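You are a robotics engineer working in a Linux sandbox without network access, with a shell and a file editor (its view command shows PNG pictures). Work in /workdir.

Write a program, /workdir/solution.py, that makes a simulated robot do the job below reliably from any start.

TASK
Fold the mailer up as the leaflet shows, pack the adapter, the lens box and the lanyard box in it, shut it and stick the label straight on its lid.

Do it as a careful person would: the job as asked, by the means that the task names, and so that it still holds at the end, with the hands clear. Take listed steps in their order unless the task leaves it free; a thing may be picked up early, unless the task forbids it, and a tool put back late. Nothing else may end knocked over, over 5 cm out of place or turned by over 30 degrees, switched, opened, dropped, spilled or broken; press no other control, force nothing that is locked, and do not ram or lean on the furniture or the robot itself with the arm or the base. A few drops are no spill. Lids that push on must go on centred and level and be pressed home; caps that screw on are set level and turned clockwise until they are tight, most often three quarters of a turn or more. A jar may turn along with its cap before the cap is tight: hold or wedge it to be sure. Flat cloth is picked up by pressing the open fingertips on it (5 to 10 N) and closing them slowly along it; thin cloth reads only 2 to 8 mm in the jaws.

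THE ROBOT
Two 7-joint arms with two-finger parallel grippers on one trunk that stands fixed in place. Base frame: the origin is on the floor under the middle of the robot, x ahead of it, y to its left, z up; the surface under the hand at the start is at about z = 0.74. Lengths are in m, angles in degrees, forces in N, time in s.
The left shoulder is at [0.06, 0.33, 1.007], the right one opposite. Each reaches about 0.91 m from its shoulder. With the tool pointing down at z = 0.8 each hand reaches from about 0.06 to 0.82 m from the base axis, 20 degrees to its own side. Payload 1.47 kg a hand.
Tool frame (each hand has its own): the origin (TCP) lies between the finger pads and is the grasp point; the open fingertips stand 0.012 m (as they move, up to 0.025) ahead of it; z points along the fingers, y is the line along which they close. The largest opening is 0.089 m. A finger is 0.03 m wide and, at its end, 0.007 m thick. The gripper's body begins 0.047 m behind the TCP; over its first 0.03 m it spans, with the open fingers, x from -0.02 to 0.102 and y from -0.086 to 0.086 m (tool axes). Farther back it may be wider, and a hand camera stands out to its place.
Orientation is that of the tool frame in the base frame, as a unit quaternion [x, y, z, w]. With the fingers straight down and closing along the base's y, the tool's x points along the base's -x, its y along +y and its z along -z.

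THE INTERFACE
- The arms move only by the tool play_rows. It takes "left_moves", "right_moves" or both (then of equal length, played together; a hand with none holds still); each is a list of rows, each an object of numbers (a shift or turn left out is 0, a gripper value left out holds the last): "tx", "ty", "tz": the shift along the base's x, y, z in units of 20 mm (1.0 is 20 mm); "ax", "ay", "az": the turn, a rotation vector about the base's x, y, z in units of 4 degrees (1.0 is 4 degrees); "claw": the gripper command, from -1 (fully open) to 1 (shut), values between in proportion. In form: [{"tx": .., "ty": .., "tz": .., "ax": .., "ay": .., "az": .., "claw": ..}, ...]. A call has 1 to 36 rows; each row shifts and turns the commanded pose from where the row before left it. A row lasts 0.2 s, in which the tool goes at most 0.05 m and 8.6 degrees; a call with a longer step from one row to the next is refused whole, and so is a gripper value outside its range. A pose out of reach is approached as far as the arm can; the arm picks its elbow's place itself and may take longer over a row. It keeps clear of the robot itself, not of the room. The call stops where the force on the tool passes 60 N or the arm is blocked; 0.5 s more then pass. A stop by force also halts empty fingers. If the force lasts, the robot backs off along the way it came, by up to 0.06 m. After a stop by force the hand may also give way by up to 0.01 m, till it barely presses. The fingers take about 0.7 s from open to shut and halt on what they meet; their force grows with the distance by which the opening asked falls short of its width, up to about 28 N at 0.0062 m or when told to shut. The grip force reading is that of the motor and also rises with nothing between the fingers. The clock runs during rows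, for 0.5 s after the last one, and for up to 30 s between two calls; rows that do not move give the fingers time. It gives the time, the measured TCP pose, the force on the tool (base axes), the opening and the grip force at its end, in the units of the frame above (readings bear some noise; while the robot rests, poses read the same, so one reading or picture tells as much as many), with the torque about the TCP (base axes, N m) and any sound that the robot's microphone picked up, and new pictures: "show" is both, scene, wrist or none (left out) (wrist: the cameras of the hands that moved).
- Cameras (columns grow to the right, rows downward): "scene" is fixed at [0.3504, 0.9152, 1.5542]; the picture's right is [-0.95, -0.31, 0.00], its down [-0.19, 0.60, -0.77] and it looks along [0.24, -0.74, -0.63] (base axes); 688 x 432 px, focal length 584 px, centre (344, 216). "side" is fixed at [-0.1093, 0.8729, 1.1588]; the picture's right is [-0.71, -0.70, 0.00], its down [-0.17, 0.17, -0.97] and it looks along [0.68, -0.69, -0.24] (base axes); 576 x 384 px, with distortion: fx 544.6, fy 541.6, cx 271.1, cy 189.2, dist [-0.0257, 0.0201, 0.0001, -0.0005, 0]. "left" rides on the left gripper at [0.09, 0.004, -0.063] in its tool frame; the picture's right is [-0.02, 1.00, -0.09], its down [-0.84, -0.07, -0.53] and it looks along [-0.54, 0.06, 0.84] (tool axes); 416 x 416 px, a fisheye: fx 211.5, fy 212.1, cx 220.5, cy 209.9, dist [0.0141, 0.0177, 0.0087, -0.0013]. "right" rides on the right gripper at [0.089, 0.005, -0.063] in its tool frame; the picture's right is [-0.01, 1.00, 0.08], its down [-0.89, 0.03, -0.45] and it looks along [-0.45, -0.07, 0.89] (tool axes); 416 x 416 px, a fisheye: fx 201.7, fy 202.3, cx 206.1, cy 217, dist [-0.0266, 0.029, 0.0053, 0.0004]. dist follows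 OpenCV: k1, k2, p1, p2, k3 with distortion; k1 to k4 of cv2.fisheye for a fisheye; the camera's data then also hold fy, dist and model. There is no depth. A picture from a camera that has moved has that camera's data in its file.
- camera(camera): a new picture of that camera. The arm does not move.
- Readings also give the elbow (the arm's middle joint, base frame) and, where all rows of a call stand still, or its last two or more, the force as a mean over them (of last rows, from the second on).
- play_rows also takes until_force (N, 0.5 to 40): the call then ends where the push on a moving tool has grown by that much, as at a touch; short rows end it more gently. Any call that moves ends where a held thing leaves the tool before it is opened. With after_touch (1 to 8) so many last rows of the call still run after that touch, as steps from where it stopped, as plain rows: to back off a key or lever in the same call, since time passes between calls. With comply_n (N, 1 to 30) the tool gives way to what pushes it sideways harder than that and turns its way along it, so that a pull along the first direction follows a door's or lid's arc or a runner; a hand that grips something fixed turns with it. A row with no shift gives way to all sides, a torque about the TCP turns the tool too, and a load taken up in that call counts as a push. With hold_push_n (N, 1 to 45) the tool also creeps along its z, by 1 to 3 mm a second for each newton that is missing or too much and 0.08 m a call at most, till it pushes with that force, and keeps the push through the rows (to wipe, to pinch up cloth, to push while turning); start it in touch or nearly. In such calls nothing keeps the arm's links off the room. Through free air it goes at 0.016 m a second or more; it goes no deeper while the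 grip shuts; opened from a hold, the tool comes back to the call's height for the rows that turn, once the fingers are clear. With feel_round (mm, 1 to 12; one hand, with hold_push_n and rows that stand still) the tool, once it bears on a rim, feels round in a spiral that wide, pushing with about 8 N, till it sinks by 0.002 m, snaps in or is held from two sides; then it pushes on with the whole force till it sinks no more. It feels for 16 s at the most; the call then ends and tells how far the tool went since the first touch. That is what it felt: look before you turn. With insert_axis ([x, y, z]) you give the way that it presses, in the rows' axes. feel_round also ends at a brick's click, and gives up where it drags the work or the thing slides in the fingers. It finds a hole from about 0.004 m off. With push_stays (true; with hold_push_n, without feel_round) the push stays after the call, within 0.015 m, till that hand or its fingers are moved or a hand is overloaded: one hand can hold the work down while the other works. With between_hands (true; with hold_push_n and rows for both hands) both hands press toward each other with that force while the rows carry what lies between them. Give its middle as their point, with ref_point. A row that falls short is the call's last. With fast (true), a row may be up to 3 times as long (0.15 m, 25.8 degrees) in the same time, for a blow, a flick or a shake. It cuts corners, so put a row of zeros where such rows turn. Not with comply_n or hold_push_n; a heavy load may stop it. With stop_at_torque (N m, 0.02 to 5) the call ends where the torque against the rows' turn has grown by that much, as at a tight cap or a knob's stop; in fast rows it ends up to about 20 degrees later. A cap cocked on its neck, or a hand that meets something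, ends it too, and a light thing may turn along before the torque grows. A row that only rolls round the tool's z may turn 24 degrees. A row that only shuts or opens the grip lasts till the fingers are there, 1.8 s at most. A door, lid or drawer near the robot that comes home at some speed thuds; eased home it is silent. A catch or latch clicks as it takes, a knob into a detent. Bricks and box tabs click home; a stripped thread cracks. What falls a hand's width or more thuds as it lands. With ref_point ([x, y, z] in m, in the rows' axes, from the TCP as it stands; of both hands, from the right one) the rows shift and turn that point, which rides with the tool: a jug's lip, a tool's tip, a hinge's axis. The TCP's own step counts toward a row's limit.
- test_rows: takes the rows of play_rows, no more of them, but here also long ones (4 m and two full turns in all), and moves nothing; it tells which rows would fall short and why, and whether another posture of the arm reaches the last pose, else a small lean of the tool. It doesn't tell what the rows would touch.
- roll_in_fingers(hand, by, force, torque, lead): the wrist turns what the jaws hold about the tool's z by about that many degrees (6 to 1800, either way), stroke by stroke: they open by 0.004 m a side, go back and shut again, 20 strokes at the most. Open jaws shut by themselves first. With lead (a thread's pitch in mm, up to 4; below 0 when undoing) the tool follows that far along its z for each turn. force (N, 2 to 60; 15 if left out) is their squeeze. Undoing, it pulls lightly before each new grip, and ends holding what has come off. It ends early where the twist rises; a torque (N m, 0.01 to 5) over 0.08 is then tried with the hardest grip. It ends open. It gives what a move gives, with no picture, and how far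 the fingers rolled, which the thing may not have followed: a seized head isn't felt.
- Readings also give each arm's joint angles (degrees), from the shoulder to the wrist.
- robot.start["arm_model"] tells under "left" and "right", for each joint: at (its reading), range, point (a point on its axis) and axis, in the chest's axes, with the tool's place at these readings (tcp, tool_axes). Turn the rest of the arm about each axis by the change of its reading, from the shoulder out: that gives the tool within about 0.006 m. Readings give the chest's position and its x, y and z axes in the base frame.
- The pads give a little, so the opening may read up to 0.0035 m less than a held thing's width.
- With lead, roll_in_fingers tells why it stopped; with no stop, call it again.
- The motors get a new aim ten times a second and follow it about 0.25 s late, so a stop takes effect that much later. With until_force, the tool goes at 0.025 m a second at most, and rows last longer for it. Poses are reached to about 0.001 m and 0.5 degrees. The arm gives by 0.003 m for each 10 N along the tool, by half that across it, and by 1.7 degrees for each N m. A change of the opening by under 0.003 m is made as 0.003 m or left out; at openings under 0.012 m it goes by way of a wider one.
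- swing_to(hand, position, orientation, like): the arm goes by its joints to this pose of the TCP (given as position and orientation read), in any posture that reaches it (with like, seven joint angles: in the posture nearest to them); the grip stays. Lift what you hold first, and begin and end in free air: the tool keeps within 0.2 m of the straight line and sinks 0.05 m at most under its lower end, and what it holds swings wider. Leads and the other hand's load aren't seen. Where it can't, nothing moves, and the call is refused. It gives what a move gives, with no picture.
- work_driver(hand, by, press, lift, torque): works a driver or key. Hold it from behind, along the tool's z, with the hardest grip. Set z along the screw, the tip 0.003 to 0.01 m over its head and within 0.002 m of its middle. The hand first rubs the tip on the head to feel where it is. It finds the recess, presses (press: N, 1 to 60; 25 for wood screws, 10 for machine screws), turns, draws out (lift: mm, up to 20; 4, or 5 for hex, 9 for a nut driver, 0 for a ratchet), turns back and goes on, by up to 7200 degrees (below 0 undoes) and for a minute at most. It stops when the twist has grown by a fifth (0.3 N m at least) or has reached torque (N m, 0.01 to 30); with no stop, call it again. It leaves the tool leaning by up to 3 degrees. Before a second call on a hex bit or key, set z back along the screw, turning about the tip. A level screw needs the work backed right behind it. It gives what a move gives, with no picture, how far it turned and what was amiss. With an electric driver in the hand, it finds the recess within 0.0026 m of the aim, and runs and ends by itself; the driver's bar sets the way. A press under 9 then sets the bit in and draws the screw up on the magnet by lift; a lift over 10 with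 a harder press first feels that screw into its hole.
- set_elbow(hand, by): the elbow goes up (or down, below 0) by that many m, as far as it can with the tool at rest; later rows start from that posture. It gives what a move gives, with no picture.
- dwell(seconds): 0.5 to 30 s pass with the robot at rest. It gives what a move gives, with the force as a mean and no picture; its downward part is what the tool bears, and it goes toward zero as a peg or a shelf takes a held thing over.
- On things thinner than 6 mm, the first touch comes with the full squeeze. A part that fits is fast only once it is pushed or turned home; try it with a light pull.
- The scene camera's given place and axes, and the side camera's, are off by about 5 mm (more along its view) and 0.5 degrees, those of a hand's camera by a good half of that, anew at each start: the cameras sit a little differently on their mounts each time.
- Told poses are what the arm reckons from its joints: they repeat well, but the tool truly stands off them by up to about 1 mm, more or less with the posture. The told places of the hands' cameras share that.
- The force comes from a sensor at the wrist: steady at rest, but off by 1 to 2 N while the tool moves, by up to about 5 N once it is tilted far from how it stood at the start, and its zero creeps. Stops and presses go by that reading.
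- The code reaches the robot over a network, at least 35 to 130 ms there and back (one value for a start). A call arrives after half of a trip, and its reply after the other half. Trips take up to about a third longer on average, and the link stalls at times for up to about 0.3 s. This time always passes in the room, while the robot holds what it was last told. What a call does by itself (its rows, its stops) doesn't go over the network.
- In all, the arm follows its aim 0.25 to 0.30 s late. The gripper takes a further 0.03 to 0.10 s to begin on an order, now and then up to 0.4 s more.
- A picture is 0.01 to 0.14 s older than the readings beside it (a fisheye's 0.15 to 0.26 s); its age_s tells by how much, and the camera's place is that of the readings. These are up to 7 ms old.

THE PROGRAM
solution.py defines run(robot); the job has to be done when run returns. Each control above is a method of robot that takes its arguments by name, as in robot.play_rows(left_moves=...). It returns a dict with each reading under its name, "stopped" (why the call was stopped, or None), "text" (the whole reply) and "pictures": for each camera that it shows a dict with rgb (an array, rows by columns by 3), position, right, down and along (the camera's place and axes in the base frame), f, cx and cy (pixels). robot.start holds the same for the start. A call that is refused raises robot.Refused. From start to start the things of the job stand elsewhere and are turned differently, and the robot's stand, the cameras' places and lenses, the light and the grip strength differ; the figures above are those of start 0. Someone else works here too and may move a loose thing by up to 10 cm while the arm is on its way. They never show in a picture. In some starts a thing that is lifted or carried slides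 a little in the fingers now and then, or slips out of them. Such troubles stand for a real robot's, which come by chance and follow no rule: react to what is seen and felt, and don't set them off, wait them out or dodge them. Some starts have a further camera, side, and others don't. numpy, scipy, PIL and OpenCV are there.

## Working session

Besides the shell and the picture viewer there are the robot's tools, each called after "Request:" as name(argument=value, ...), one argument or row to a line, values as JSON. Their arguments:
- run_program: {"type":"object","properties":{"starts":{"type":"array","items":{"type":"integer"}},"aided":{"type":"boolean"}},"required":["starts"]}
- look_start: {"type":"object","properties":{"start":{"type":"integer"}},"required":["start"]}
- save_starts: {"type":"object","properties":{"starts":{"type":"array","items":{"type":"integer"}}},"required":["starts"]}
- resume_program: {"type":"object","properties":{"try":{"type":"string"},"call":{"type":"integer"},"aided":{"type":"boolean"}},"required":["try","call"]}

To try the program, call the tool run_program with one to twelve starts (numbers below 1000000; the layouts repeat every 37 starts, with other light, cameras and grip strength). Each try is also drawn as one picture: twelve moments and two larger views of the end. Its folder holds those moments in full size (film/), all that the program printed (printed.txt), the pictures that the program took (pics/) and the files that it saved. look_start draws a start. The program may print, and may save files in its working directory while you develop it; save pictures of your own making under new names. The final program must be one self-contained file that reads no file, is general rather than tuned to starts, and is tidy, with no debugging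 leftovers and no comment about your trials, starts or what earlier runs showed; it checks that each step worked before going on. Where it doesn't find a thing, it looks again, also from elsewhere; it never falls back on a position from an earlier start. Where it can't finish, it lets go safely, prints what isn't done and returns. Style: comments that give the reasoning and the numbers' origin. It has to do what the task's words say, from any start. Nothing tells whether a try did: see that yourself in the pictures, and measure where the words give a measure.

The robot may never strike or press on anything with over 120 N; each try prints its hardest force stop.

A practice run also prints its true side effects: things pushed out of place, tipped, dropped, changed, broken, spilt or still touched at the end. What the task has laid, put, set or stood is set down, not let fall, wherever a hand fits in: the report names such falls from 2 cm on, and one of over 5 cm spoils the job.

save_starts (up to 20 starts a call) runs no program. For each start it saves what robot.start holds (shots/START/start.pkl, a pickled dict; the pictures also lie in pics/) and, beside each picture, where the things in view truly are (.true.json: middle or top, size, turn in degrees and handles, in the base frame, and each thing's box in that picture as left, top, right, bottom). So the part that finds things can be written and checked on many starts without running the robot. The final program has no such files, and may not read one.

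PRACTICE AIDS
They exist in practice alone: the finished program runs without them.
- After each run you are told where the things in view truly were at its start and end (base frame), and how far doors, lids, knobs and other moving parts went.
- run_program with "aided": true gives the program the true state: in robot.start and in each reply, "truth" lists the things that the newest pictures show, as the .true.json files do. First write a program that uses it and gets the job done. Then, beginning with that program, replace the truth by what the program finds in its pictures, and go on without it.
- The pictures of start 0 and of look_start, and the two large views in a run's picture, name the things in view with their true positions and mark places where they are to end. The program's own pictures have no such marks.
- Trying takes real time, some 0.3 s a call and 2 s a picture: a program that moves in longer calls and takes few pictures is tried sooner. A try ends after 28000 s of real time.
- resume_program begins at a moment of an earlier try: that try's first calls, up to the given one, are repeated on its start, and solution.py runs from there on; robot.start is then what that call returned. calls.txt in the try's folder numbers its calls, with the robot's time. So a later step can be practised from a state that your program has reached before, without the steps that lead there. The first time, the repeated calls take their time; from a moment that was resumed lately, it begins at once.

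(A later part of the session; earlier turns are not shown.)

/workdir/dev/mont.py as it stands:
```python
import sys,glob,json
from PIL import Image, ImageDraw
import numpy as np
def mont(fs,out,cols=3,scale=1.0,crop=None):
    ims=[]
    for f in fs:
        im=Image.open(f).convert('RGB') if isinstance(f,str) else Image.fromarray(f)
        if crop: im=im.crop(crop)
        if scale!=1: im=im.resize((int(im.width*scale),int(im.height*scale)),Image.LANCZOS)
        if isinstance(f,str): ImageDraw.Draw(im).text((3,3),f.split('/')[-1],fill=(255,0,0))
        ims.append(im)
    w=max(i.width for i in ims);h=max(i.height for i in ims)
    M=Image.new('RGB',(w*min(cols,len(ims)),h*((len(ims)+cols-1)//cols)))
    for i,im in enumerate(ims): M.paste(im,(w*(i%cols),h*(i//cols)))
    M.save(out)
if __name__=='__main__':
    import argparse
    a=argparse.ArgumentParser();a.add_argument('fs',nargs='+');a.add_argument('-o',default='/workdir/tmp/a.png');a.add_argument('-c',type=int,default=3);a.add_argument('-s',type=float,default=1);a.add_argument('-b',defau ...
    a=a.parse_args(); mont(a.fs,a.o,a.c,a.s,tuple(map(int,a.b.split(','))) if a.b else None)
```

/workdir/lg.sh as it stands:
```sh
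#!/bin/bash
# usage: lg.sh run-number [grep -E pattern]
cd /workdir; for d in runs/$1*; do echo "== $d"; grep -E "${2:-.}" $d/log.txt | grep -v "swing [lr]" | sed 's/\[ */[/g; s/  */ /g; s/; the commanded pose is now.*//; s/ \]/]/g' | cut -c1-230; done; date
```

```bash
cd /workdir && sed -n 261,540p src/f_job.py
```

```text
        the front wall by its faces and turn it up against the table."""
        def astride(angle, opening=0.0, back=0.0, **details):
            tool = aim(180, 0, max(angle, 48) - 90)
            rim = folded({"front": angle}, "front", -30, -HALF_V - WALL, -CARD / 2)
            return self.at(side, rim + (26 - back) * tool[:, 2], tool, opening, pad=FORWARD, **details)

        def lifted(way, degrees=20):
            return self.tipped(side, way, degrees, HALF_U)

        side = self.roomy_side()
        jaws = self.pinch_blank(-side, -side, 90 - 90 * side)
        self.go(-side, [lifted(jaws(degrees / 2), degrees) for degrees in arc(0, 20, 5)], carrying=True)
        self.travel(side, lifted(astride(0, 64, 70)))
        self.go(side, [lifted(astride(0, 64, rows=5)), PAUSE]
                + [lifted(astride(angle, 64 - 1.2 * angle)) for angle in arc(0, 48, 8)] + [lifted(astride(48))])
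        self.go(side, [lifted(astride(48), degrees) for degrees in arc(20, 0, 4)],
                [lifted(jaws(degrees / 2 + 1), degrees) for degrees in arc(20, 0, 4)]); self.note('down', side)
        self.go(-side, [jaws(1, OPEN), jaws(12, OPEN, rows=2), jaws(100, OPEN),
                        self.at(-side, (225, 0, 130), aim(180, 30), OPEN)])
        self.go(side, [astride(angle) for angle in arc(48, 100, 8)] + [stay(1.6)]
                + [astride(angle) for angle in arc(100, 56, 8)]
                + [Way(opening=30), astride(56, 30, 70)._replace(opening=None)])
        self.mailer["front"] = 52.0
        self.locate(-side, "front")
        check(self.mailer["front"] > 40, "the front wall has not come up")

    def crease_front(self):
        """The ears stop the wall at about 145 degrees, which leaves it at 83."""
        def against(angle, lean, radius, **details):
            return self.on_face(side, {"front": angle}, "front", 35, -HALF_V - radius, aim(90, 0, -lean), **details)

        side = self.roomy_side()
        hold, ready = self.pressing(-side, 45, 25, vec(0, -4, -35), 20), self.at(side, (35, -115, 70), aim(90, 0, -40))
        self.travel(-side, self.at(-side, (90, 25, 100), aim(0, 20)))
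        self.travel(side, ready)
        self.go(side, [self.at(side, (35, -104, 22), aim(90, 0, -40))], [self.at(-side, (45, 25, 70), aim(0, 20))] + hold)
        self.go(side, [against(angle, 40, 44) for angle in arc(36, 110, 14)]
                + [against(125, 32, 47), against(138, 25, 50),
                   against(142, 25, 50, push=vec(0, 9, -30), rows=3), stay(4)]); self.note('pressed', side)
        self.go(side, [against(138, 25, 50, rows=2), against(110, 30, 50), against(80, 35, 50), ready])
        self.go(-side, hold[1::-1] + [self.at(-side, (60, 0, 90), aim(0, 15)), self.aside(-side)])
        self.mailer["front"] = 82.0
        self.station(side)
        self.locate(side, "front")
        check(self.mailer["front"] > 72, "the front wall does not stay up")

    def rim_grip(self, side, opening=0.0, lift=0.0, **details):
        """The jaws astride the front wall, above what is packed."""
        u, z, lean = (30, 38, 2) if self.packed else (45, 25, 15)
        return self.at(side, (u, -HALF_V - 0.5, z + lift), aim(0, lean, -1), opening, **details)

    def hold(self, side):
        """Takes the front wall and bears down on it. Returns the grip."""
        self.go(side, [self.at(side, (60, -60, 105), aim(0, 10), 32), self.rim_grip(side, 32, 55),
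                       self.rim_grip(side, 32, rows=3), self.rim_grip(side), self.rim_grip(side, push=7 * DOWN)])
        return self.rim_grip(side)

    def release(self, side, grip, opening=32, back=60):
        self.go(side, [grip._replace(rows=2), Way(opening=opening), Way(grip.position - back * grip.tool[:, 2])])

    def aside(self, side):
        """Where a hand waits to hold the front wall."""
        return self.at(side, (190, -70, 130), aim(0, 10), 32)

    def crank(self, angle, radius=106, u=97, lean=(53, 0), **details):
        """The left fingertips behind the back wall and the lid, which turn as
        one; at first behind the wing, close to its root."""
        return self.on_face(-1, {"back": angle}, "back", u, HALF_V + radius, aim(180, *lean), **details)

    def raise_back(self):
        """Tipping the blank lifts its left side, so that a finger gets under the lid."""
        tool, grip, hold = aim(180, 60), self.begin_side(-1), self.pressing(1, 45, -15, 25 * DOWN)
        self.go(1, [self.tipped(1, grip._replace(rows=5), 17)], [self.at(-1, (190, 150, 125), aim(180, 45))])
        self.go(-1, [self.at(-1, (165, 150, 52), tool), self.at(-1, (135, 150, 36), tool),
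                     self.at(-1, (95, 150, 30), tool, rows=3)]); self.note('under', -1)
        # The finger levels out as it takes the weight, or the wing would slide off it.
        self.go(1, [grip._replace(rows=6)], [self.crank(35, 116, lean=(70, 0), rows=6)])
        self.release(1, grip, 45)
        self.go(1, [self.at(1, (45, -15, 75), aim(0, 12), rows=3), self.at(1, (45, -15, 35), aim(0, 12))] + hold); self.note('held', -1)
        self.go(-1, [self.crank(45, 112, lean=(62, 0))] + [self.crank(angle) for angle in arc(45, 100)] + [stay(2)]
                + [self.crank(angle) for angle in arc(100, 32, 14)] + [self.crank(32, u=175)])
        self.go(1, hold[1::-1] + [self.at(1, (175, 0, 40), aim(0, 12), 62)])
        self.mailer["back"] = 50.0
        self.station(-1)
        self.locate(-1, "front", "back", "lid")
        check(self.mailer["back"] > 35, "the back wall has not come up")

    def crease_back(self):
        """The lid swings over the base, so the right hand holds the blank by its
        side wall. The last push wedges the blank forward: it is made near to that
        hand, whose jaws are open so that the blank can't turn under them."""
        hold, start, crank = self.pressing(1, 190, 0, vec(0, 5, -35), 12, 62), self.mailer["back"] - 12, self.crank
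        self.go(-1, [crank(start, u=185), crank(start)], hold)
        self.go(-1, [crank(angle) for angle in arc(start, 105)]
                + [crank(122, lean=(42, 8)), crank(128, 95, 20, (30, 8)), crank(132, 70, -35, (28, 5)),
                   crank(136, 50, -45, (28, 5)), crank(142, 50, -45, (28, 5), push=vec(0, -9, -30), rows=3), stay(4)]); self.note('pressed', -1)
        self.go(-1, [crank(136, 50, -45, (28, 5), rows=2), self.at(-1, (-25, 70, 55), aim(180, 38, 5), rows=3),
                     self.at(-1, (30, 130, 70), aim(180, 45), rows=3), self.at(-1, (190, 130, 100), aim(180, 35))])
        self.go(1, hold[1::-1] + [self.at(1, (200, 0, 90), aim(0, 12), 62), self.aside(1)])
        self.mailer.update(back=82.0, lid=0.0)
        self.station(-1)
        self.locate(-1, "front", "back", "lid")
        check(self.mailer["back"] > 72, "the back wall does not stay up")

    def begin_side(self, side):
        """One hand goes to work on its side while the other takes the front wall."""
        self.station(side)
        self.travel(-side, self.aside(-side))
        self.locate(side, "front", "back", "lid")
        return self.hold(-side)

    def fold_ears(self, side):
        """Sweeps each ear in to about 150 degrees. The back wall yields by
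        some degrees under that push, and the finger follows it."""
        give = 40 * cos(self.mailer["back"])
        front, behind, back = aim(180, 35), aim(205, 50, -15), aim(165, 55, -15)

        def tips(tool, *places, z=26):
            return [self.at(side, (u, v, z), tool) for u, v in places]

        self.go(side, tips(front, (130, -88), z=80) + tips(front, (122, -88)))
        self.go(side, tips(front, (122, -35), (114, -21), (95, -16), (79, -18), (73, -25)) + [stay(2.4)], stride=18); self.note('front ear', side)
        self.go(side, tips(front, (125, -22)) + tips(behind, (146, 0), (146, 92), z=52) + tips(behind, (124, 92)))
        self.go(side, tips(behind, (122, 35), (114, 22)) + tips(back, (95, 15), (79, 19 + give), (72, 26 + give))
                + [stay(2.4)], stride=18); self.note('back ear', side)
        self.go(side, tips(back, (90, 22), (125, 22)) + [self.at(side, (190, 0, 110), aim(180, 30))])
        self.station(side)
        ears = [f"{HAND[side]} {end} ear" for end in ("front", "back")]
        self.mailer.update(dict.fromkeys(ears, 85.0))
        view = self.locate(side, "front", "back", "lid")
        print("ears", [flap_angle(view, self.mailer, ear) for ear in ears])

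    def raise_side(self, side, grip):
        """Tipping the mailer lifts the side wall, so that a finger gets under it."""
        def lifting(u, z, lean, **details):
            tool = aim(180, lean)
            return self.at(side, vec(u, -10, z) - FINGER[0] * tool[:, 0], tool, **details)

        self.go(side, [lifting(245, 120, 53)], [self.tipped(-side, grip._replace(rows=5), 17)])
        self.go(side, [lifting(225, 85, 53, rows=2), lifting(180, 62, 53, rows=3)]); self.note('under', side)
        self.go(side, [lifting(172, 62, 53, rows=5), lifting(148, 82, 50, rows=2), lifting(90, 102, 40, rows=3), stay(2)],
                [grip._replace(rows=5), self.hands.pushing(HAND[-side], grip, 8 * DOWN)]); self.note('90', side)
        self.go(side, [lifting(160, 95, 35), self.at(side, (200, 0, 125), aim(180, 30))])
        walls = {f"{HAND[side]} {part}": angle for part, angle in (("outer", 35.0), ("top", 0.0), ("inner", 0.0))}
        self.mailer.update(walls)
        self.locate(side, "front", "back", "lid", *walls)

    def hold_lid(self, side):
        """Takes the lid by its edge, bears down so that the mailer can't slide,
        and sets the back wall upright. Returns the grip."""
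        def jaws(back, u=70, opening=0.0, lid=0.0, **details):
            tip = folded({"back": back, "lid": lid}, "lid", u, 165 + (u - 70) / 4)
            return self.at(side, tip, turn((1, 0, 0), back + lid - 90) @ aim(0, 55), opening, **details)

        now = partial(jaws, self.mailer["back"], lid=self.mailer["lid"])
        self.go(side, [self.at(side, (150, -50, 120), aim(0, 30)), self.at(side, (185, 0, 150), aim(0, 55), 50),
                       now(175, 50), now(70, 50, rows=4), now(), now(push=15 * DOWN, rows=2)]
                + [jaws(back, push=15 * DOWN, rows=2) for back in arc(self.mailer["back"], 90, 5)])
        self.mailer.update(back=86.0, lid=5.0)
        return jaws(90)

    def roll_side(self, side):
        """The inner pad leads the wall's end over the ears and down inside;
        the jaws squeeze the double wall, and a press clicks its tab into the base."""
        def astride(u, z, opening, lean=0, **details):
            return self.at(side, (u, -6, z), aim(-90, lean) @ turn((0, 1, 0), -8), opening, pad=INWARD, **details)

        self.go(side, [self.at(side, (215, -15, 100), aim(180)), astride(205, 66, 56)])
        self.go(side, [astride(175, 74, 56), astride(140, 95, 56), astride(107, 103, 56), astride(72, 92, 56)], stride=18); self.note('45', side)
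        self.go(side, [astride(53, 66, 56, -4), astride(53, 50, 52, -9), astride(57, 30, 46, -14)], stride=12); self.note('130', side)
        self.go(side, [astride(69, 21, 34, -14), astride(79, 22, 19, -9), astride(87.5, 26, 6, -2), PAUSE,
                       astride(87.5, 19, 6, -2, rows=3), PAUSE], stride=5); self.note('seat', side)
        self.go(side, [astride(76, 22, 30, rows=2), astride(76, 75, 30), astride(88, 75, 0, -8),
                       astride(88, 63, 0, -8, rows=2), astride(88, 62, 0, -8, push=18 * DOWN, rows=3), stay(2)]); self.note('home', side)
        self.go(side, [astride(88, 72, 0, -8, rows=2), astride(110, 120, 0),
                       self.at(side, (190, -20, 140), aim(-120))])
        self.station(side)
        self.mailer.update({f"{HAND[side]} {part}": 90.0 for part in ("outer", "top", "inner", "front ear", "back ear")})
        self.locate(side, "front", "back", "lid")

    def fold_left(self):
        grip = self.begin_side(-1)
        self.fold_ears(-1)
        self.raise_side(-1, grip)
        self.release(1, grip)
        grip = self.hold_lid(1)
        self.locate(-1, "front", "back", "lid", "left outer")
        self.roll_side(-1)
        self.release(1, grip, 50, 100)
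        self.go(1, [self.at(1, (220, -20, 150), aim(0, 30))])

    def fold_right(self):
        grip, place = self.begin_side(1), self.plan.box_place(self.frame)
        self.mailer.update(values_of(place))
        self.go(-1, [grip._replace(position=grip.position + 2 * UP), self.rim_grip(-1, lift=2, rows=6),
                     self.rim_grip(-1, push=7 * DOWN, rows=2)], [PAUSE, self.at(1, (200, 0, 125), aim(180, 30), rows=6)])
        grip = self.rim_grip(-1)
        self.locate(1, "front", "back", "lid")
        self.fold_ears(1)
        self.raise_side(1, grip)
        self.roll_side(1)
        self.release(-1, grip)
        self.go(-1, [self.aside(-1)])

    def fold_wing(self, side):
        """One finger sweeps the wing forward and round until the jaws pinch it
        against the lid, which that push draws forward from its rest."""
        def jaws(u, v, z=80, lean=60, opening=45, **details):
            return self.at(side, (u, v, z), aim(180, lean), opening, pad=FORWARD, **details)

        grip, wing = self.begin_side(side), f"{HAND[side]} wing"
        behind = folded(self.mailer, "lid", 0, 140)[1] + 32
        self.go(side, [jaws(185, 50, 100, 50), jaws(165, behind, 84), jaws(120, behind)])
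        self.go(side, [jaws(120, 26), jaws(113, 14), jaws(98, 16, 90, 65), jaws(76, 22, 101, 70, 40),
                       jaws(58, 28, 106, 75, 28), jaws(50, 36, 106, 75, 16), jaws(48, 38, 106, 75, 12), stay(3)], stride=12); self.note('swept', side)
        self.go(side, [jaws(58, 20, 106, 75, 40), jaws(90, 18, 106, 70), jaws(190, 10, 110, 50),
                       self.at(side, (200, 0, 125), aim(180, 30))], stride=25)
        self.mailer[wing] = 92.0
        view = self.locate(side, "back", "lid")
        print("wing", flap_angle(view, self.mailer, wing))
        self.release(-side, grip)
        self.go(-side, [self.at(-side, (60, -70, 120), aim(0, 10), 32), self.aside(-side)])

    def backstop(self):
        """The right fingertips behind the back wall, so that the box can't tip or slide back."""
        tool = aim(90, 52, 18)
        return [self.at(1, (190, 65, 120), tool), self.at(1, (130, 78, 70), tool),
                self.at(1, (45, 62, 24), tool, corner=FORWARD),
                self.at(1, (25, HALF_V - 1, 20), tool, corner=FORWARD, rows=3)]

    def crease_tuck(self):
        """Takes the tuck from its side and turns it; the lid follows on its spring."""
        def pinch(lid, tuck, opening=0.0, u=62, v=226, back=90, **details):
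            angles = {"back": back, "lid": lid, "tuck": tuck}
            tool = panel_poses(angles)["tuck"][0] @ np.array([[0, 0, -1], [-1, 0, 0], [0, 1, 0]])
            return self.at(-1, folded(angles, "tuck", u, v), tool, opening, **details)

        self.travel(1, self.backstop()[0])
        self.locate(-1, "back", "lid", "tuck")
        self.go(1, self.backstop())
        now = partial(pinch, self.mailer["lid"], self.mailer["tuck"], back=self.mailer["back"])
        self.travel(-1, self.at(-1, (190, 40, 220), aim(0, 80)))
        self.go(-1, [now(45, 130), now(45, rows=3), now()]); self.note('pinched', -1)
        self.go(-1, [pinch(angle / 6, angle) for angle in arc(0, 95, 8)]
                + [pinch(angle, 95) for angle in arc(16, 25, 8)] + [stay(2)]); self.note('tuck', -1)
        self.go(-1, [pinch(angle, 120 - angle) for angle in arc(25, 50, 5)] + [stay(2)]); self.note('lid', -1)
        self.go(-1, [pinch(30, 56, rows=4), pinch(30, 56, 36), pinch(30, 56, 36, 62, 272, rows=2),
                     pinch(30, 56, 36, 130, 280), self.at(-1, (200, -40, 170), aim(0, 60))])
        self.mailer.update(lid=24.0, tuck=51.0)
        self.station(-1)
        self.locate(-1, "back", "lid", "tuck")

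    def shut_lid(self):
        """With the jaws astride the lid's corner, the front finger steers the
        tuck behind the front wall; then the back one presses the lid home."""
        def astride(lid, tuck, down, lean, opening, clear=0.0, **details):
            spot = folded({"back": 90, "lid": lid, "tuck": tuck}, "tuck", 0, 194.5 + down, -CARD / 2 - clear)
            return self.at(-1, spot, aim(180, 0, lean), opening, pad=FORWARD, **details)

        def on_lid(lid, opening, lean, **details):
            spot = folded({"back": 90, "lid": lid}, "lid", 0, 156.5, -CARD / 2)
            return self.at(-1, spot, aim(180, 0, lean), opening, pad=-FORWARD, **details)

        self.go(-1, [self.at(-1, (110, -20, 175), aim(180, 15), 60), astride(26, 52, 39, 0, 60, 18),
                     astride(33, 58, 40, 0, 56, rows=3), PAUSE]); self.note('on', -1)
        self.go(-1, [astride(39, 72, 39, 0, 54), astride(42, 87, 38, 0, 54), astride(44, 103, 37, -2, 50),
                     astride(46, 120, 36, -11, 41), PAUSE], stride=6); self.note('114', -1)
        self.go(-1, [astride(54, 120, 36, -19, 41), astride(62, 118, 35, -24, 41), PAUSE], stride=6); self.note('in', -1)
        self.go(-1, [on_lid(68, 41, -17), on_lid(74, 42, -10), on_lid(80, 45, -4), PAUSE], stride=4); self.note('80', -1)
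        self.go(-1, [on_lid(84, 64, 0, rows=4), on_lid(93, 64, 0), PAUSE], stride=4); self.note('home', -1)
        self.go(-1, [on_lid(85, 64, 0, rows=2), self.at(-1, (0, -38, 110), aim(180), 64),
                     self.at(-1, (200, 0, 125), aim(180, 30))], [stay(1.6)] + self.backstop()[::-1])
        self.mailer.update(back=90.0, lid=91.0, tuck=90.0)
        self.locate(-1, "front", "back", "lid")
        check(self.mailer["back"] + self.mailer["lid"] > 175, "the lid does not stay shut")
```

```bash
cd /workdir && cat src/g_pack.py; cat dev/dbg.py dev/armstart.py dev/ed.py dev/off.py
```

```text
# ---------------------------------------------------------------- packing

PACK_LEAN = -12  # leaning toward its camera keeps the hand off the upright lid
PACK_V = 3.0  # the tuck needs the room along the front wall
SLACK = 5.0  # by which the jaws open to let go between neighbours
WALL_ROOM = 62.0  # farther out, the outer finger's link would meet the side wall


class Packing(Bench):
    """The left hand lays the three things side by side across the mailer."""

    def floor(self, values):
        """The height of what a thing stands on."""
        place = frame_of(values).origin
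        if np.all(np.abs(self.frame.local(place)[:2]) < (HALF_U, HALF_V)):
            return self.table + CARD
        on_tray = np.all(np.abs(frame_of(self.tray).local(place)[:2]) < size_of(self.tray)[:2] / 2)
        return self.table + TRAY_FLOOR * on_tray

    def find_item(self, name, views=()):
        values, views = self.find(name, self.lookouts([-1], views), name, block_shape,
                                  sized(self.table + TRAY_FLOOR, ITEMS[name]), ITEM_SPREADS, 15)
        values["z"] = self.floor(values)
        return fit_edges(views, name, block_shape, values, ITEM_SPREADS, values).values

    def over_item(self, frame, lean, height, back=0.0, opening=0.0, **details):
        """The jaws across a frame's u, with their tips so high, and drawn back so far."""
        tool = aim(-90, 0, lean)
        return self.at(-1, height * UP - back * tool[:, 2], tool, opening, frame, **details)

    def choose_grip(self, item):
        """The frame, lean and width of the grip that the box needs or, where
        that is out of reach, of one that leans far toward the shoulder."""
        arm = self.hands.arms["left"]
        for lean, quarter in ((PACK_LEAN, 0), (25, 0), (25, 90), (45, 0), (45, 90), (60, 0), (60, 90)):
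            options = []
            for half in (0, 180):
                frame = Frame(frame_of(item).origin, item["yaw"] + quarter + half)
                postures = [arm.posture(*self.over_item(frame, lean, height)[:2]) for height in (10, 105)]
                if all(miss < 1 and abs(joints[6]) < 172 for joints, miss in postures):
                    options.append((abs(postures[0][0][6]), half, frame))
            if options:
                return min(options)[2], lean, item["length" if quarter else "width"]
        raise Trouble("it lies out of reach")

    def pick(self, name):
        """Takes a thing by its upper part, looking again from just above it.
        Returns the grip's frame, lean and height, and the width felt."""
        self.park(-1)
        item = self.find_item(name, [self.look(-1)])
        for _ in range(4):
            frame, lean, width = self.choose_grip(item)
            self.travel(-1, self.over_item(frame, lean, 15, 70, width + 11), 125)
            seen, item = item, self.find_item(name, [self.look(-1)])
            turned = wrap(item["yaw"] - seen["yaw"], 180)
            if np.linalg.norm(frame_of(item).origin - frame.origin) < 12 and abs(turned) < 12:
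                break
        else:
            raise Trouble(f"the {name} keeps moving")
        frame, height = Frame(frame_of(item).origin, frame.yaw + turned), max(ITEMS[name][2] - 13, 8)
        jaws = partial(self.over_item, frame, lean, height)
        self.go(-1, [jaws(40, width + 11)])
        check(not self.go(-1, [jaws(0, width + 11)], until_force=6), f"the fingers met something beside the {name}")
        self.go(-1, [jaws(0, width)._replace(opening=width - 6), PAUSE]); self.note('gripped ' + name, -1)
        felt = self.hands.opening("left")
        check(felt > width - 5, f"the {name} is not in the jaws")
        self.go(-1, [self.shifted(-1, 45 * UP, rows=3)], carrying=True)
        return frame, lean, height, felt

    def set_down(self, frame, lean, height, width):
        jaws = partial(self.over_item, frame, lean)
        self.go(-1, [jaws(height + 14, 0, width, rows=4)._replace(opening=None)], carrying=True)
        self.go(-1, [jaws(height - 2, 0, width, rows=8)._replace(opening=None)], until_force=3); self.note('set', -1)
        self.go(-1, [Way(self.hands.position("left")), Way(opening=width + SLACK + 1), PAUSE])
        self.go(-1, [jaws(height + 25, 0, width + SLACK + 1, rows=3), jaws(height + 25, 65, width + SLACK + 1)])

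    def fetch_nearer(self, frame, lean, height, width):
        """Sets a far thing down on the clearest table in easy reach."""
        facing, _ = self.facing(-1, frame.origin)
        spot = Frame(self.plan.free_spot(self.frame), facing.yaw + 180)
        self.travel(-1, self.over_item(spot, lean, height + 50, 0, width)._replace(opening=None), 0, carrying=True)
        self.set_down(spot, lean, height, width)

    def slot(self, u, v=PACK_V):
        return Frame(self.frame.point((u, v, CARD)), self.mailer["yaw"])

    def over_box(self, u, height=102, v=-10, opening=None):
        """The left hand above the mailer's walls and in front of its lid."""
        way = self.over_item(self.slot(u, v), PACK_LEAN, height, 0, 40 if opening is None else opening)
        return way._replace(opening=opening)

    def watch_box(self):
        self.travel(1, self.at(1, (225, 0, 130), aim(180, 30)))
        return self.locate(1, "front", "back", "lid")

    def in_box(self, view, name):
        """A thing's pose and size if it is seen in the mailer, else None."""
        values, match = search([view], name, boxed_shape(self.mailer), sized(self.table + CARD, ITEMS[name]),
                               ITEM_SPREADS, 20)
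        if match > 0.4 and np.all(np.abs(self.frame.local(frame_of(values).origin)[:2]) < (70, 20)):
            return values
        return None

    def pack(self, name):
        """The first two go to the right and the left end, the last between them."""
        frame, lean, height, width = self.pick(name)
        if lean != PACK_LEAN:
            self.fetch_nearer(frame, lean, height, width)
            frame, lean, height, width = self.pick(name)
        u = (WALL_ROOM - width / 2, width / 2 - WALL_ROOM, self.gap_middle())[len(self.packed)]
        self.travel(-1, self.over_box(-210, v=-40), 120, carrying=True)
        self.watch_box()
        self.go(-1, [self.over_box(-130, v=-20), self.over_box(u)], stride=30, carrying=True); self.note('over', -1)
        self.set_down(self.slot(u), PACK_LEAN, height, width)
        self.packed[name] = width
        if len(self.packed) == 2:
            self.make_room()
        self.go(-1, [self.over_box(u), self.over_box(-130, v=-20), self.over_box(-210, v=-40)])
        check(self.in_box(self.watch_box(), name), f"the {name} is not in the mailer")

    def gap_middle(self):
        right, left = [*self.packed.values(), 0, 0][:2]
        return (left - right) / 2

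    def make_room(self):
        """Opening the jaws between the first two pushes them nearer to the walls
        than a hand could set them, so that the last fits with a finger on each side."""
        u, wide = self.gap_middle(), 2 * (72 - FINGER[1]) - sum(self.packed.values())
        self.go(-1, [self.over_box(u, opening=0), self.over_box(u, 36, PACK_V, 0)])
        check(not self.go(-1, [self.over_box(u, 14, PACK_V, 0)], until_force=5), "there is no gap in the mailer")
        self.go(-1, [self.over_box(u, 14, PACK_V, opening) for opening in arc(8, wide, 6)]
                + [PAUSE, self.over_box(u, 14, PACK_V, wide - 6), self.over_box(u, 40, PACK_V, wide - 6),
                   self.over_box(u, opening=wide - 6)]); self.note('spread', -1)


# ---------------------------------------------------------------- the label

LABEL_TILT = 12  # at which the label is laid on, so that the lower finger clears the lid


def label_grip(skew):
    """Fingertips and tool in the label's frame, for a level pinch of its front
    right corner from the front (skew 0), the right (90) or between. The lower
    finger stays in front of the peeling bar, which begins at v = -6."""
    tool = turn(UP, skew) @ aim(0, 0, -84)
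    return vec(35 - 6 * sin(skew) - 5 * sin(2 * skew), -8.5 - FINGER[0] * sin(skew), 0), tool


class Labelling(Bench):
    """The right hand brings the label and the left one presses it on."""

    def find_label(self):
        """From in front of the feeder, the white label has the dark all round it."""
        for _ in range(3):
            label = frame_of(self.feeder)
            self.travel(1, self.at(1, (0, -150, 110), aim(90, 0, -25), OPEN, label))
            self.feeder, _ = self.find("label", self.lookouts([1], [self.look(1)]), "dark", feeder_shape,
                                       self.feeder, FEEDER_SPREADS, 50)
            if np.linalg.norm(frame_of(self.feeder).origin - label.origin) < 15:
                break
        return Frame(frame_of(self.feeder).point(LABEL_HEIGHT * UP), self.feeder["yaw"])

    def peel_label(self):
        """Pulled by its middle, the label clings harder than the feeder weighs;
        lifted by a corner it peels off with a few newtons."""
        label, arm = self.find_label(), self.hands.arms["right"]

        def jaws(skew, back=0.0, z=0.0, opening=0.0, roll=0.0, **details):
            tip, tool = label_grip(skew)
            tool = turn((0, -1, 0), roll) @ tool
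            return self.at(1, tip + z * UP - back * tool[:, 2], tool, opening, label, **details)

        def unease(skew):
            """The elbow should be neither stretched nor folded up; the side suits the box best."""
            joints, miss = arm.posture(*jaws(skew, 40)[:2])
            return 10 * miss + abs(joints[3] - 105) - skew / 4

        self.skew = min(range(0, 91, 15), key=unease)
        jaws = partial(jaws, self.skew)
        print("skew", self.skew)
        self.travel(1, jaws(50, 30, 20), 200)
        self.go(1, [jaws(45, -4, 20), jaws(0, 0, 20, rows=5), jaws(rows=4), PAUSE]); self.note('pinched', 1)
        idle = self.hands.force("right")
        for lift in (2, 4, 6, 9, 12):
            self.go(1, [jaws(0, lift, roll=lift / 3, rows=3), PAUSE]); self.note('lift', 1)
            check(np.linalg.norm(self.hands.force("right") - idle) < 12, "the label does not peel off")
        self.go(1, [jaws(20, 70)], stride=15, carrying=True)

    def stick_label(self):
        tip, tool = label_grip(self.skew)
        tilt = turn(turn(UP, self.skew) @ (-1, 0, 0), LABEL_TILT)

        def jaws(z, back=0.0, opening=0.0, **details):
            turned = turn(UP, -askew) @ tilt
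            place = (turned @ tip - off) * (1, 1, 0) + (LABEL_U, 0, BOX_TOP + z)
            return self.at(1, place - back * (turned @ tool)[:, 2], turned @ tool, opening, **details)

        def dab(u, v, z, **details):
            return self.at(-1, (-LABEL_U - u, v, BOX_TOP + z), aim(180, 10, 5), corner=DOWN, **details)

        def pressing(u, v):
            return [dab(u, v, 15), dab(u, v, 1, rows=3), dab(u, v, -1, push=7 * DOWN, rows=2), stay(1)]

        askew, off = 0.0, np.zeros(3)
        self.travel(-1, self.at(-1, (90, 10, 150), aim(180, 20)))
        self.locate(-1)
        self.travel(1, jaws(35), 170, carrying=True); self.note('over', -1)
        expected = {"u": LABEL_U, "v": 0.0, "turn": 0.0, "height": BOX_TOP + 35 - (tilt @ tip)[2], "tilt": tilt}
        seen = fit([self.look(-1)], "card", labelled_shape, {**self.mailer, **expected}, {"u": 6, "v": 6, "turn": 6})
        print("held", seen.match, [seen.values[k] for k in ("u", "v", "turn")])
        askew, off = seen.values["turn"], vec(seen.values["u"] - LABEL_U, seen.values["v"], 0)
        self.go(1, [jaws(35), jaws(15, rows=4), PAUSE], carrying=True); self.note('laid', -1)
        self.go(-1, [dab(-40, 20, 60)] + pressing(-24, 20)); self.note('tacked', -1)
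        self.go(1, [jaws(15, 0, 8), jaws(15, 35, 8, rows=4), jaws(70, 60, 8)]); self.note('off', -1)
        self.go(-1, [dab(-24, 20, 15, rows=2)])
        self.park(1)
        for u, v in ((0, 10), (26, 18), (24, -18), (-24, -18)):
            self.go(-1, pressing(u, v) + [dab(u, v, 15, rows=2)])
        self.go(-1, [self.at(-1, (90, 10, 150), aim(180, 20))]); self.note('end', -1)
        expected.update(height=BOX_TOP, tilt=np.eye(3))
        seen = fit([self.look(-1)], "card", labelled_shape, {**self.mailer, **expected},
                   {**MAILER_SPREADS, "u": 6, "v": 6, "turn": 6})
        print("stuck", seen.match, [seen.values[k] for k in ("u", "v", "turn")])


# ---------------------------------------------------------------- the job

class Job(Folding, Packing, Labelling):
    def steps(self):
        return [("find the things", self.survey),
                ("lay the blank ready", self.place_blank),
                ("raise the front wall", self.raise_front),
                ("crease the front wall", self.crease_front),
                ("raise the back wall", self.raise_back),
                ("crease the back wall", self.crease_back),
                ("fold the left side", self.fold_left),
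                ("fold the right side", self.fold_right),
                *((f"pack the {name}", partial(self.pack, name)) for name in ITEMS),
                ("fold the right wing", partial(self.fold_wing, 1)),
                ("fold the left wing", partial(self.fold_wing, -1)),
                ("crease the tuck", self.crease_tuck),
                ("shut the lid", self.shut_lid),
                ("peel the label off", self.peel_label),
                ("stick the label on", self.stick_label)]


# ---- dev only
import builtins, time, pickle, traceback
np.set_printoptions(precision=1,suppress=True,linewidth=250,legacy='1.25')
def print(*a):
    def f(x):
        if isinstance(x,float): return round(x,2)
        if isinstance(x,(list,tuple)): return [f(y) for y in x]
        return x
    with open('log.txt','a') as o: builtins.print(*map(f,a),file=o)
def myname(n): return n[7:].replace('wall top','top').replace(' wall','').replace(' flap','').replace('lid wing','wing')
def short(n): return {'front':'F','back':'B','lid':'lid','tuck':'tuck'}.get(n) or ''.join(w[0] for w in n.split()).upper()
class Spy:
    def __init__(s,robot):
        s.r=robot; s.start=dict(robot.start); s.start.setdefault('arm_model',ARM_START['arm_model']); s.Refused=robot.Refused
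        s.n=0; s.T={}; s.take(robot.start); s.last=s.start; s.J=[]
        if 'left_position' not in s.start: s.start.update(s.dwell(seconds=0.5))
    def take(s,r):
        if r.get('truth'): s.fresh=set()
        for t in r.get('truth') or []: s.T[t['name']]=t; s.fresh.add(t['name'])
    def __getattr__(s,name):
        def f(**kw):
            try: r=getattr(s.r,name)(**kw)
            except s.Refused as e: print(f'  [{s.n}] REFUSED',name,str(e)[:120]); raise
            s.n+=1; s.take(r)
            if name=='swing_to': print(f'  [{s.n}] swing',kw['hand'],np.int32(s.last[kw['hand']+'_joint angles']),np.int32(r[kw['hand']+'_joint angles']))
            if 'clock' in r: s.last=r; s.J.append(np.r_[r['left_joint angles'],r['right_joint angles']])
            if name=='camera': s.pic=r['pictures']
            if r.get('stopped') and 'as much as was asked' not in r['stopped']: print(f'  [{s.n}] STOP',r['stopped'][:130])
            ex=[l for l in r['text'].split('\n') if not l.startswith(('left_','right_','left joints','right joints','chest','clock','stop','taken'))]
            if ex: print(f'  [{s.n}] {name}:',str(ex)[:300])
            return r
        return f
    def angles(s): return {myname(n):t['now'] for n,t in s.T.items() if 'now' in t and n.startswith('mailer') and n in s.fresh}
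    def frame(s):
        m=s.T['mailer']; o=1000*np.array(m['centre'])
        if not 'z0' in s.__dict__: s.z0=np.mean([1000*m['foot_top_z'][0],o[2]-1.4,1000*m['foot_top_z'][1]-2.8])
        o[2]=s.z0; return Frame(o,m['yaw'])
class Dev(Job):
    shots=[]
    def aided(s): return 'mailer' in s.robot.T
    def things(s):
        S=s.robot; F=S.frame(); out=[]
        for n in (*ITEMS,'label'):
            if n in S.fresh and (s.stage>=8 if n!='label' else s.stage>=15):
                t=S.T[n]; p=F.local(1000*np.array(t['centre']))
                if abs(p[0])<100 or n=='label': out.append(f"{n[:3]}{np.int32(np.round(p))}y{wrap(t['yaw']-F.yaw,180):.0f}t{t['tilt']}")
        return ' '.join(out)
    def state(s):
        S=s.robot; F=S.frame(); d=F.local(s.frame.origin)
        return (f"d{np.r_[d[:2],wrap(s.frame.yaw-F.yaw)]} t{S.T['mailer']['tilt']} "
            +' '.join(f"{short(n)}={a:.0f}"+(f"({s.mailer[n]:.0f})" if n in s.free else '') for n,a in sorted(S.angles().items()) if abs(a-s.mailer.get(n,0))>(7 if n[-3:] in('top','ner') else 4) and not(n[-3:]=='ear' and -25<a<0 and s.stage>3) or n in s.free)+''.join(f' {short(n)}({s.mailer[n]:.0f})' for n in s.free if n not in S.angles())+' '+s.things())
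    def note(s,label,side):
        S=s.robot; out=[]; s.free=()
        if s.aided() and NOTES: S.camera(camera=HAND[side])
        F=S.frame() if s.aided() else s.frame
        for h in HANDS:
            f=s.hands.force(h)
            if h==HAND[side] or np.linalg.norm(f)>4: out+=[h[0].upper(),np.int32(np.round(F.local(s.hands.fingertips(h)))),f'w{s.hands.opening(h):.1f}',np.int32(np.round(f@F.axes))]
        print(' ',S.n,label,*out,s.state() if s.aided() and NOTES else '')
    def look(s,side):
        v=super().look(side); S=s.robot; h=HAND[side]
        s.shots.append(dict(n=S.n,stage=s.stage,hand=h,picture=S.pic[h],reply={k:x for k,x in s.hands.reply.items() if k not in('pictures','truth')},mount=s.mounts[h],prior=dict(s.mailer),T=dict(S.T),free=s.free))
        return v
    def locate(s,side,*creases):
        s.free=creases; b=s.frame; v=super().locate(side,*creases)
        g=v.edges('card',mailer_shape(s.mailer,v),2)[3]
        print(' ',s.robot.n,'loc',HAND[side][0],f'm{np.mean(np.abs(g)<1.5):.2f}/{len(g)} mv',np.int32(np.round(np.r_[b.local(s.frame.origin)[:2],s.frame.yaw-b.yaw])),s.state() if s.aided() else ' '.join(f'{short(n)}({s.mailer[n]:.0f})' for n in creases))
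        return v
    def touch_blank(s,side):
        z=super().touch_blank(side); print('  touch',z,'seen',s.table,'true',s.robot.frame().origin[2] if s.aided() else 0); return z
NOTES=True; FIRST=0; LAST=99; LOAD=None
def run(robot):
    S=Spy(robot); J=Dev(S); J.free=(); t0=time.time()
    if LOAD:
        d=pickle.load(open(LOAD,'rb')); S.T=d.pop('T'); S.z0=d.pop('z0'); S.n=d.pop('n'); S.fresh=set(); J.hands.command={h:Way(*w) for h,w in d.pop('command').items()}
        if 'plan' in d: P=Floorplan.__new__(Floorplan); P.__dict__.update(d['plan']); d['plan']=P
        J.__dict__.update(d)
    try:
        for J.stage,(name,step) in list(enumerate(J.steps()))[FIRST:LAST+1]:
            print(f'## {J.stage} {name} call {S.n} t={S.last["clock"]:.0f}'); S.J=[]
            step()
            if S.J:
                A=np.abs(np.array(S.J)); lim=[f"{'LR'[k]}J{j+1}={A[:,7*k+j].max():.0f}" for k in (0,1) for j,m in ((3,160),(6,168)) if A[:,7*k+j].max()>m]+[f"{'LR'[k]}J4min={A[:,7*k+3].min():.0f}" for k in (0,1) if A[:,7*k+3].min()<50]
                if lim: print('  limits',*lim)
            if J.stage in(1,7): print('  pose',J.frame.origin,J.frame.yaw)
            d={k:v for k,v in J.__dict__.items() if k not in('robot','hands')}
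            if d.get('plan'): d['plan']=d['plan'].__dict__
            pickle.dump(dict(d,T=S.T,z0=S.__dict__.get('z0',740),n=S.n,command={h:tuple(w) for h,w in J.hands.command.items()}),open(f'state{J.stage+1}.pkl','wb'))
        print('DONE',S.last['clock'],time.time()-t0)
    except Exception as e:
        print('FAILED',repr(e)[:200] if isinstance(e,Trouble) else traceback.format_exc()[-900:])
        for h in HANDS: S.camera(camera=h)
        if J.aided() and 'x' in J.mailer: J.note('fail',-1)
    finally: pickle.dump(J.shots,open('shots.pkl','wb'))
ARM_START={'arm_model': {'left': {'at': [-38.01, -15.47, -11.89, 122.51, -3.23, 72.74, 131.5], 'range': [[-175.0, 175.0], [-116.0, 118.0], [-175.0, 175.0], [-3.0, 181.0], [-175.0, 175.0], [-95.0, 178.0], [-175.0, 175.0]], 'point': [[0.06, 0.33, 0.0], [0.06, 0.33, 0.0], [-0.0016, 0.2819, 0.2824], [0.0308, 0.3209, 0.2961], [0.2594, 0.586, 0.2679], [0.2594, 0.586, 0.2679], [0.3097, 0.6428, 0.1708]], 'axis': [[0.0, 0.0, -1.0], [-0.6158, 0.7879, 0.0], [0.2101, 0.1642, -0.9638], [-0.7591, 0.6487, -0.0549], [-0.6325, -0.715, 0.2979], [-0.7492, 0.6624, -0.0011], [-0.0001, 0.0016, 1.0]], 'slides': [False, False, False, False, False, False, False], 'tcp': [0.3097, 0.6425, 0.021], 'tool_axes': [[-1.0, -0.0003, -0.0001], [-0.0003, 1.0, -0.0016], [0.0001, -0.0016, -1.0]]}, 'right': {'at': [-12.13, 21.32, 44.41, 93.15, -15.55, 71.9, -144.8], 'range': [[-175.0, 175.0], [-116.0, 118.0], [-175.0, 175.0], [-3.0, 181.0], [-175.0, 175.0], [-95.0, 178.0], [-175.0, 175.0]], 'point': [[0.06, -0.33, 0.0], [0.06, -0.33, 0.0], [0.1641, -0.3524, 0.2729], [0.206, -0.3238, 0.2593], [0.503, -0.1398, 0.2239], [0.503, -0.1398, 0.2239], [0.5652, -0.0961, 0.1269]], 'axis': [[0.0, 0.0, 1.0], [0.2101, 0.9777, 0.0], [0.3555, -0.0764, 0.9316], [-0.4872, 0.8354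, 0.2544], [0.777, 0.5476, -0.3105], [-0.5762, 0.8173, -0.0004], [0.0004, -0.0002, -1.0]], 'slides': [False, False, False, False, False, False, False], 'tcp': [0.5652, -0.0961, -0.0229], 'tool_axes': [[-1.0, 0.0002, -0.0004], [0.0002, 1.0, -0.0002], [0.0004, -0.0002, -1.0]]}}}
ARM_START['chest position']=[-0.0001, -0.0002, 1.0069]
def sub(f,*pairs):
    p='/workdir/src/'+{'a':'a_head','b':'b_arm','c':'c_model','d':'d_vision','e':'e_plan','f':'f_job','g':'g_pack'}[f]+'.py' if len(f)==1 else f
    s=open(p).read()
    for a,b in zip(pairs[::2],pairs[1::2]):
        assert s.count(a)==1,(s.count(a),a)
        s=s.replace(a,b)
    open(p,'w').write(s)
def method(f,name,new):
    "replace a whole def (method or function) by name"
    import re
    p='/workdir/src/'+{'a':'a_head','b':'b_arm','c':'c_model','d':'d_vision','e':'e_plan','f':'f_job','g':'g_pack'}[f]+'.py'
    L=open(p).read().split('\n')
    i=[k for k,l in enumerate(L) if re.match(rf'(    )?def {name}\(',l)]; assert len(i)==1,i; i=i[0]
    ind=len(L[i])-len(L[i].lstrip()); j=i+1
    while j<len(L) and (not L[j].strip() or len(L[j])-len(L[j].lstrip())>ind): j+=1
    while not L[j-1].strip(): j-=1
    L[i:j+(not new)]=new.strip('\n').split('\n') if new else []
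    open(p,'w').write('\n'.join(L))
"offline helpers"
import sys,glob,pickle,json,time; sys.path.insert(0,'/workdir/dev')
for f in sorted(glob.glob('/workdir/src/*.py')): exec(compile(open(f).read(),f,'exec'))
exec(open('/workdir/dev/armstart.py').read())
from mont import mont
from summ import truth
np.set_printoptions(precision=1,suppress=True,linewidth=200)
def fake_hands(reply):
    H=Hands.__new__(Hands); H.reply=reply; return H
def mkview(s,mount=None):
    return View(s['picture'],s['hand'],np.zeros(6) if mount is None else mount,fake_hands(s['reply']).balls(s['hand']))
def overlay(view,tint,shape=None,values=None,sc=2):
    im=np.uint8(np.clip(view.colours*190,0,255)); im[view.known==0]//=2
    im=cv2.resize(im,None,fx=sc,fy=sc,interpolation=cv2.INTER_CUBIC)
    m=np.uint8(cv2.resize(view.mask(tint),None,fx=sc,fy=sc)>0.5); im[cv2.morphologyEx(m,cv2.MORPH_GRADIENT,square(2))>0]=(0,255,255)
    if shape:
        n,no,px,g=view.edges(tint,shape(values,view),2)
        for p,gg in zip(px,g): cv2.circle(im,tuple(np.int32((p+0.5)*sc)),1,(0,0,255) if abs(gg)<1.5 else (255,0,0),-1)
    return im
def tv(t,z): return dict(x=1000*t['centre'][0],y=1000*t['centre'][1],z=z,yaw=t['yaw'])
def err(f,t,period=360): return ("none",) if f.values is None else ( np.array([f.values[k]-t[k] if k!='yaw' else wrap(f.values[k]-t[k],period) for k in t]),round(float(f.match),2))
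def load(run,start): return pickle.load(open(f'/workdir/runs/{run:03d}_start{start}/shots.pkl','rb'))
def state(run,start,n): return pickle.load(open(f'/workdir/runs/{run:03d}_start{start}/state{n}.pkl','rb'))
def V(s): return mkview(s,s['mount'].copy())
def show(ims,cols=3): mont(ims,'/workdir/tmp/a.png',cols)
ARMS={h:Arm(ARM_START,h) for h in HANDS}
np.set_printoptions(legacy='1.25')
```

```bash
cd /workdir && ./lg.sh 068 | tail -60; ls runs/066_start0 runs/068_start24; sed -n 88,100p runs/068_start24/calls.txt | cut -c1-400
```

```text
== runs/068_start11
## 0 find the things call 0 t=0
 touch 733.43 seen 733.01 true 733.27
## 1 lay the blank ready call 42 t=77
 [43] play_rows: ['right hand out of reach, approached as far as the arm can: row 21 (row 21: the arm is stretched; short by 0.009 m and 2.0 degrees)']
 [44] play_rows: ['right hand out of reach, approached as far as the arm can: row 1 (row 1: the arm is stretched; short by 0.008 m and 2.0 degrees)']
 [45] play_rows: ['right hand out of reach, approached as far as the arm can: row 1 (row 1: the arm is stretched; short by 0.02 m and 2.0 degrees)']
FAILED Trouble('out of reach, approached as far as the arm can: row 1 (row 1: the arm is stretched; short by 0.02 m and 2.0 degrees')
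 48 fail L [-262 90 240] w88.8 [1 0 0] d[0.5 0.2 -0.3] t0 
== runs/068_start24
## 0 find the things call 0 t=0
 touch 745.43 seen 746.1 true 745.93
## 1 lay the blank ready call 42 t=73
 46 loc r m0.97/228 mv [0 -1 0] d[-0.4 -1.3 -0.5] t0 
 48 pinch R [-202 0 0] w84.2 [1 -2 3] d[-0.4 -1.3 -0.5] t0 
 52 loc r m0.98/238 mv [1 0 0] d[-0.1 -1.2 0.2] t0 
 pose [539.8 -150.9 745.4] -89.78
## 2 raise the front wall call 53 t=95
 57 loc r m0.97/150 mv [0 2 0] d[-0.2 0.3 0.2] t0 
 59 pinch R [205 0 1] w84.2 [0 0 3] d[-0.2 -0.7 0.2] t0 
 66 down L [30 -64 23] w3.6 [1 3 -1] R [205 0 0] w83.5 [-1 -7 8] d[0.8 3.3 -0.8] t1 F=46 
 70 loc r m0.97/298 mv [-2 -5 1] d[-1.3 0.6 0.3] t0 F=49(49) 
## 3 crease the front wall call 70 t=128
 78 pressed L [-37 -20 17] w0.0 [6 0 12] R [31 24 7] w0.0 [1 1 34] d[-0.3 -1.4 0.3] t0 F=153 LFE=-53 RFE=-53 
 84 loc l m0.93/238 mv [1 0 -1] d[0.9 -0.5 -0.3] t0 LFE=-25 RFE=-25 F(86) 
## 4 raise the back wall call 84 t=163
 88 loc l m0.93/242 mv [0 0 0] d[0.7 -0.9 -0.3] t0 F(86) B(-1) lid(1) 
 92 under L [-100 151 30] w0.0 [0 0 0] d[-5.3 0.2 -0.3] t17 F=90 RBE=4 RO=11 
 [95] STOP stopped in row 10 (right hand): the force on the tool passed its limit at 60 N (the readings are from after the stop); the command
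FAILED Trouble('stopped in row 10 (right hand): the force on the tool passed its limit at 60 N (the readings are from after the stop)
 98 fail L [-103 151 52] w0.0 [-1 1 0] R [31 -11 7] w0.0 [1 -3 5] d[0.7 1.1 -0.3] t3 B=23 LW=16 lid=7 
== runs/068_start3
## 0 find the things call 0 t=0
 touch 739.72 seen 738.92 true 739.93
## 1 lay the blank ready call 40 t=71
 44 loc r m0.95/150 mv [-1 1 0] d[0.2 1. -0.5] t0 
 46 pinch R [202 -1 0] w84.0 [0 1 3] d[-0.2 1.9 -0.5] t0 
 50 loc r m0.96/157 mv [-1 -1 0] d[0.2 -0.2 0.2] t0 
 pose [493.8 15.8 739.7] -89.84
## 2 raise the front wall call 51 t=91
 55 loc l m0.95/155 mv [0 -2 0] d[-0.2 -1.7 0.] t0 
 57 pinch L [-204 1 1] w84.0 [0 0 0] d[-1.2 -0.7 -1.] t0 
 [58] STOP stopped in row 5 (left hand): the held thing left the tool
FAILED Trouble('stopped in row 5 (left hand): the held thing left the tool
 61 fail L [-196 107 110] w75.1 [0 0 0] d[-20.7 53.3 -18.] t0 
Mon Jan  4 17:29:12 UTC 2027
runs/066_start0:
calls.txt
film
film.png
log.txt
pics
printed.txt
shots.pkl
solution.py
state1.pkl
state2.pkl
state3.pkl
state4.pkl
state5.pkl
state6.pkl
state7.pkl
state8.pkl

runs/068_start24:
calls.txt
film
film.png
log.txt
pics
printed.txt
shots.pkl
solution.py
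state1.pkl
state2.pkl
state3.pkl
state4.pkl
88 166.3 s camera
89 169.8 s play_rows
90 171.4 s play_rows
91 173.4 s play_rows
92 173.4 s camera
93 175.2 s play_rows
94 177.2 s play_rows
95 180.0 s play_rows
96 180.0 s camera
97 180.1 s camera
98 180.2 s camera
```

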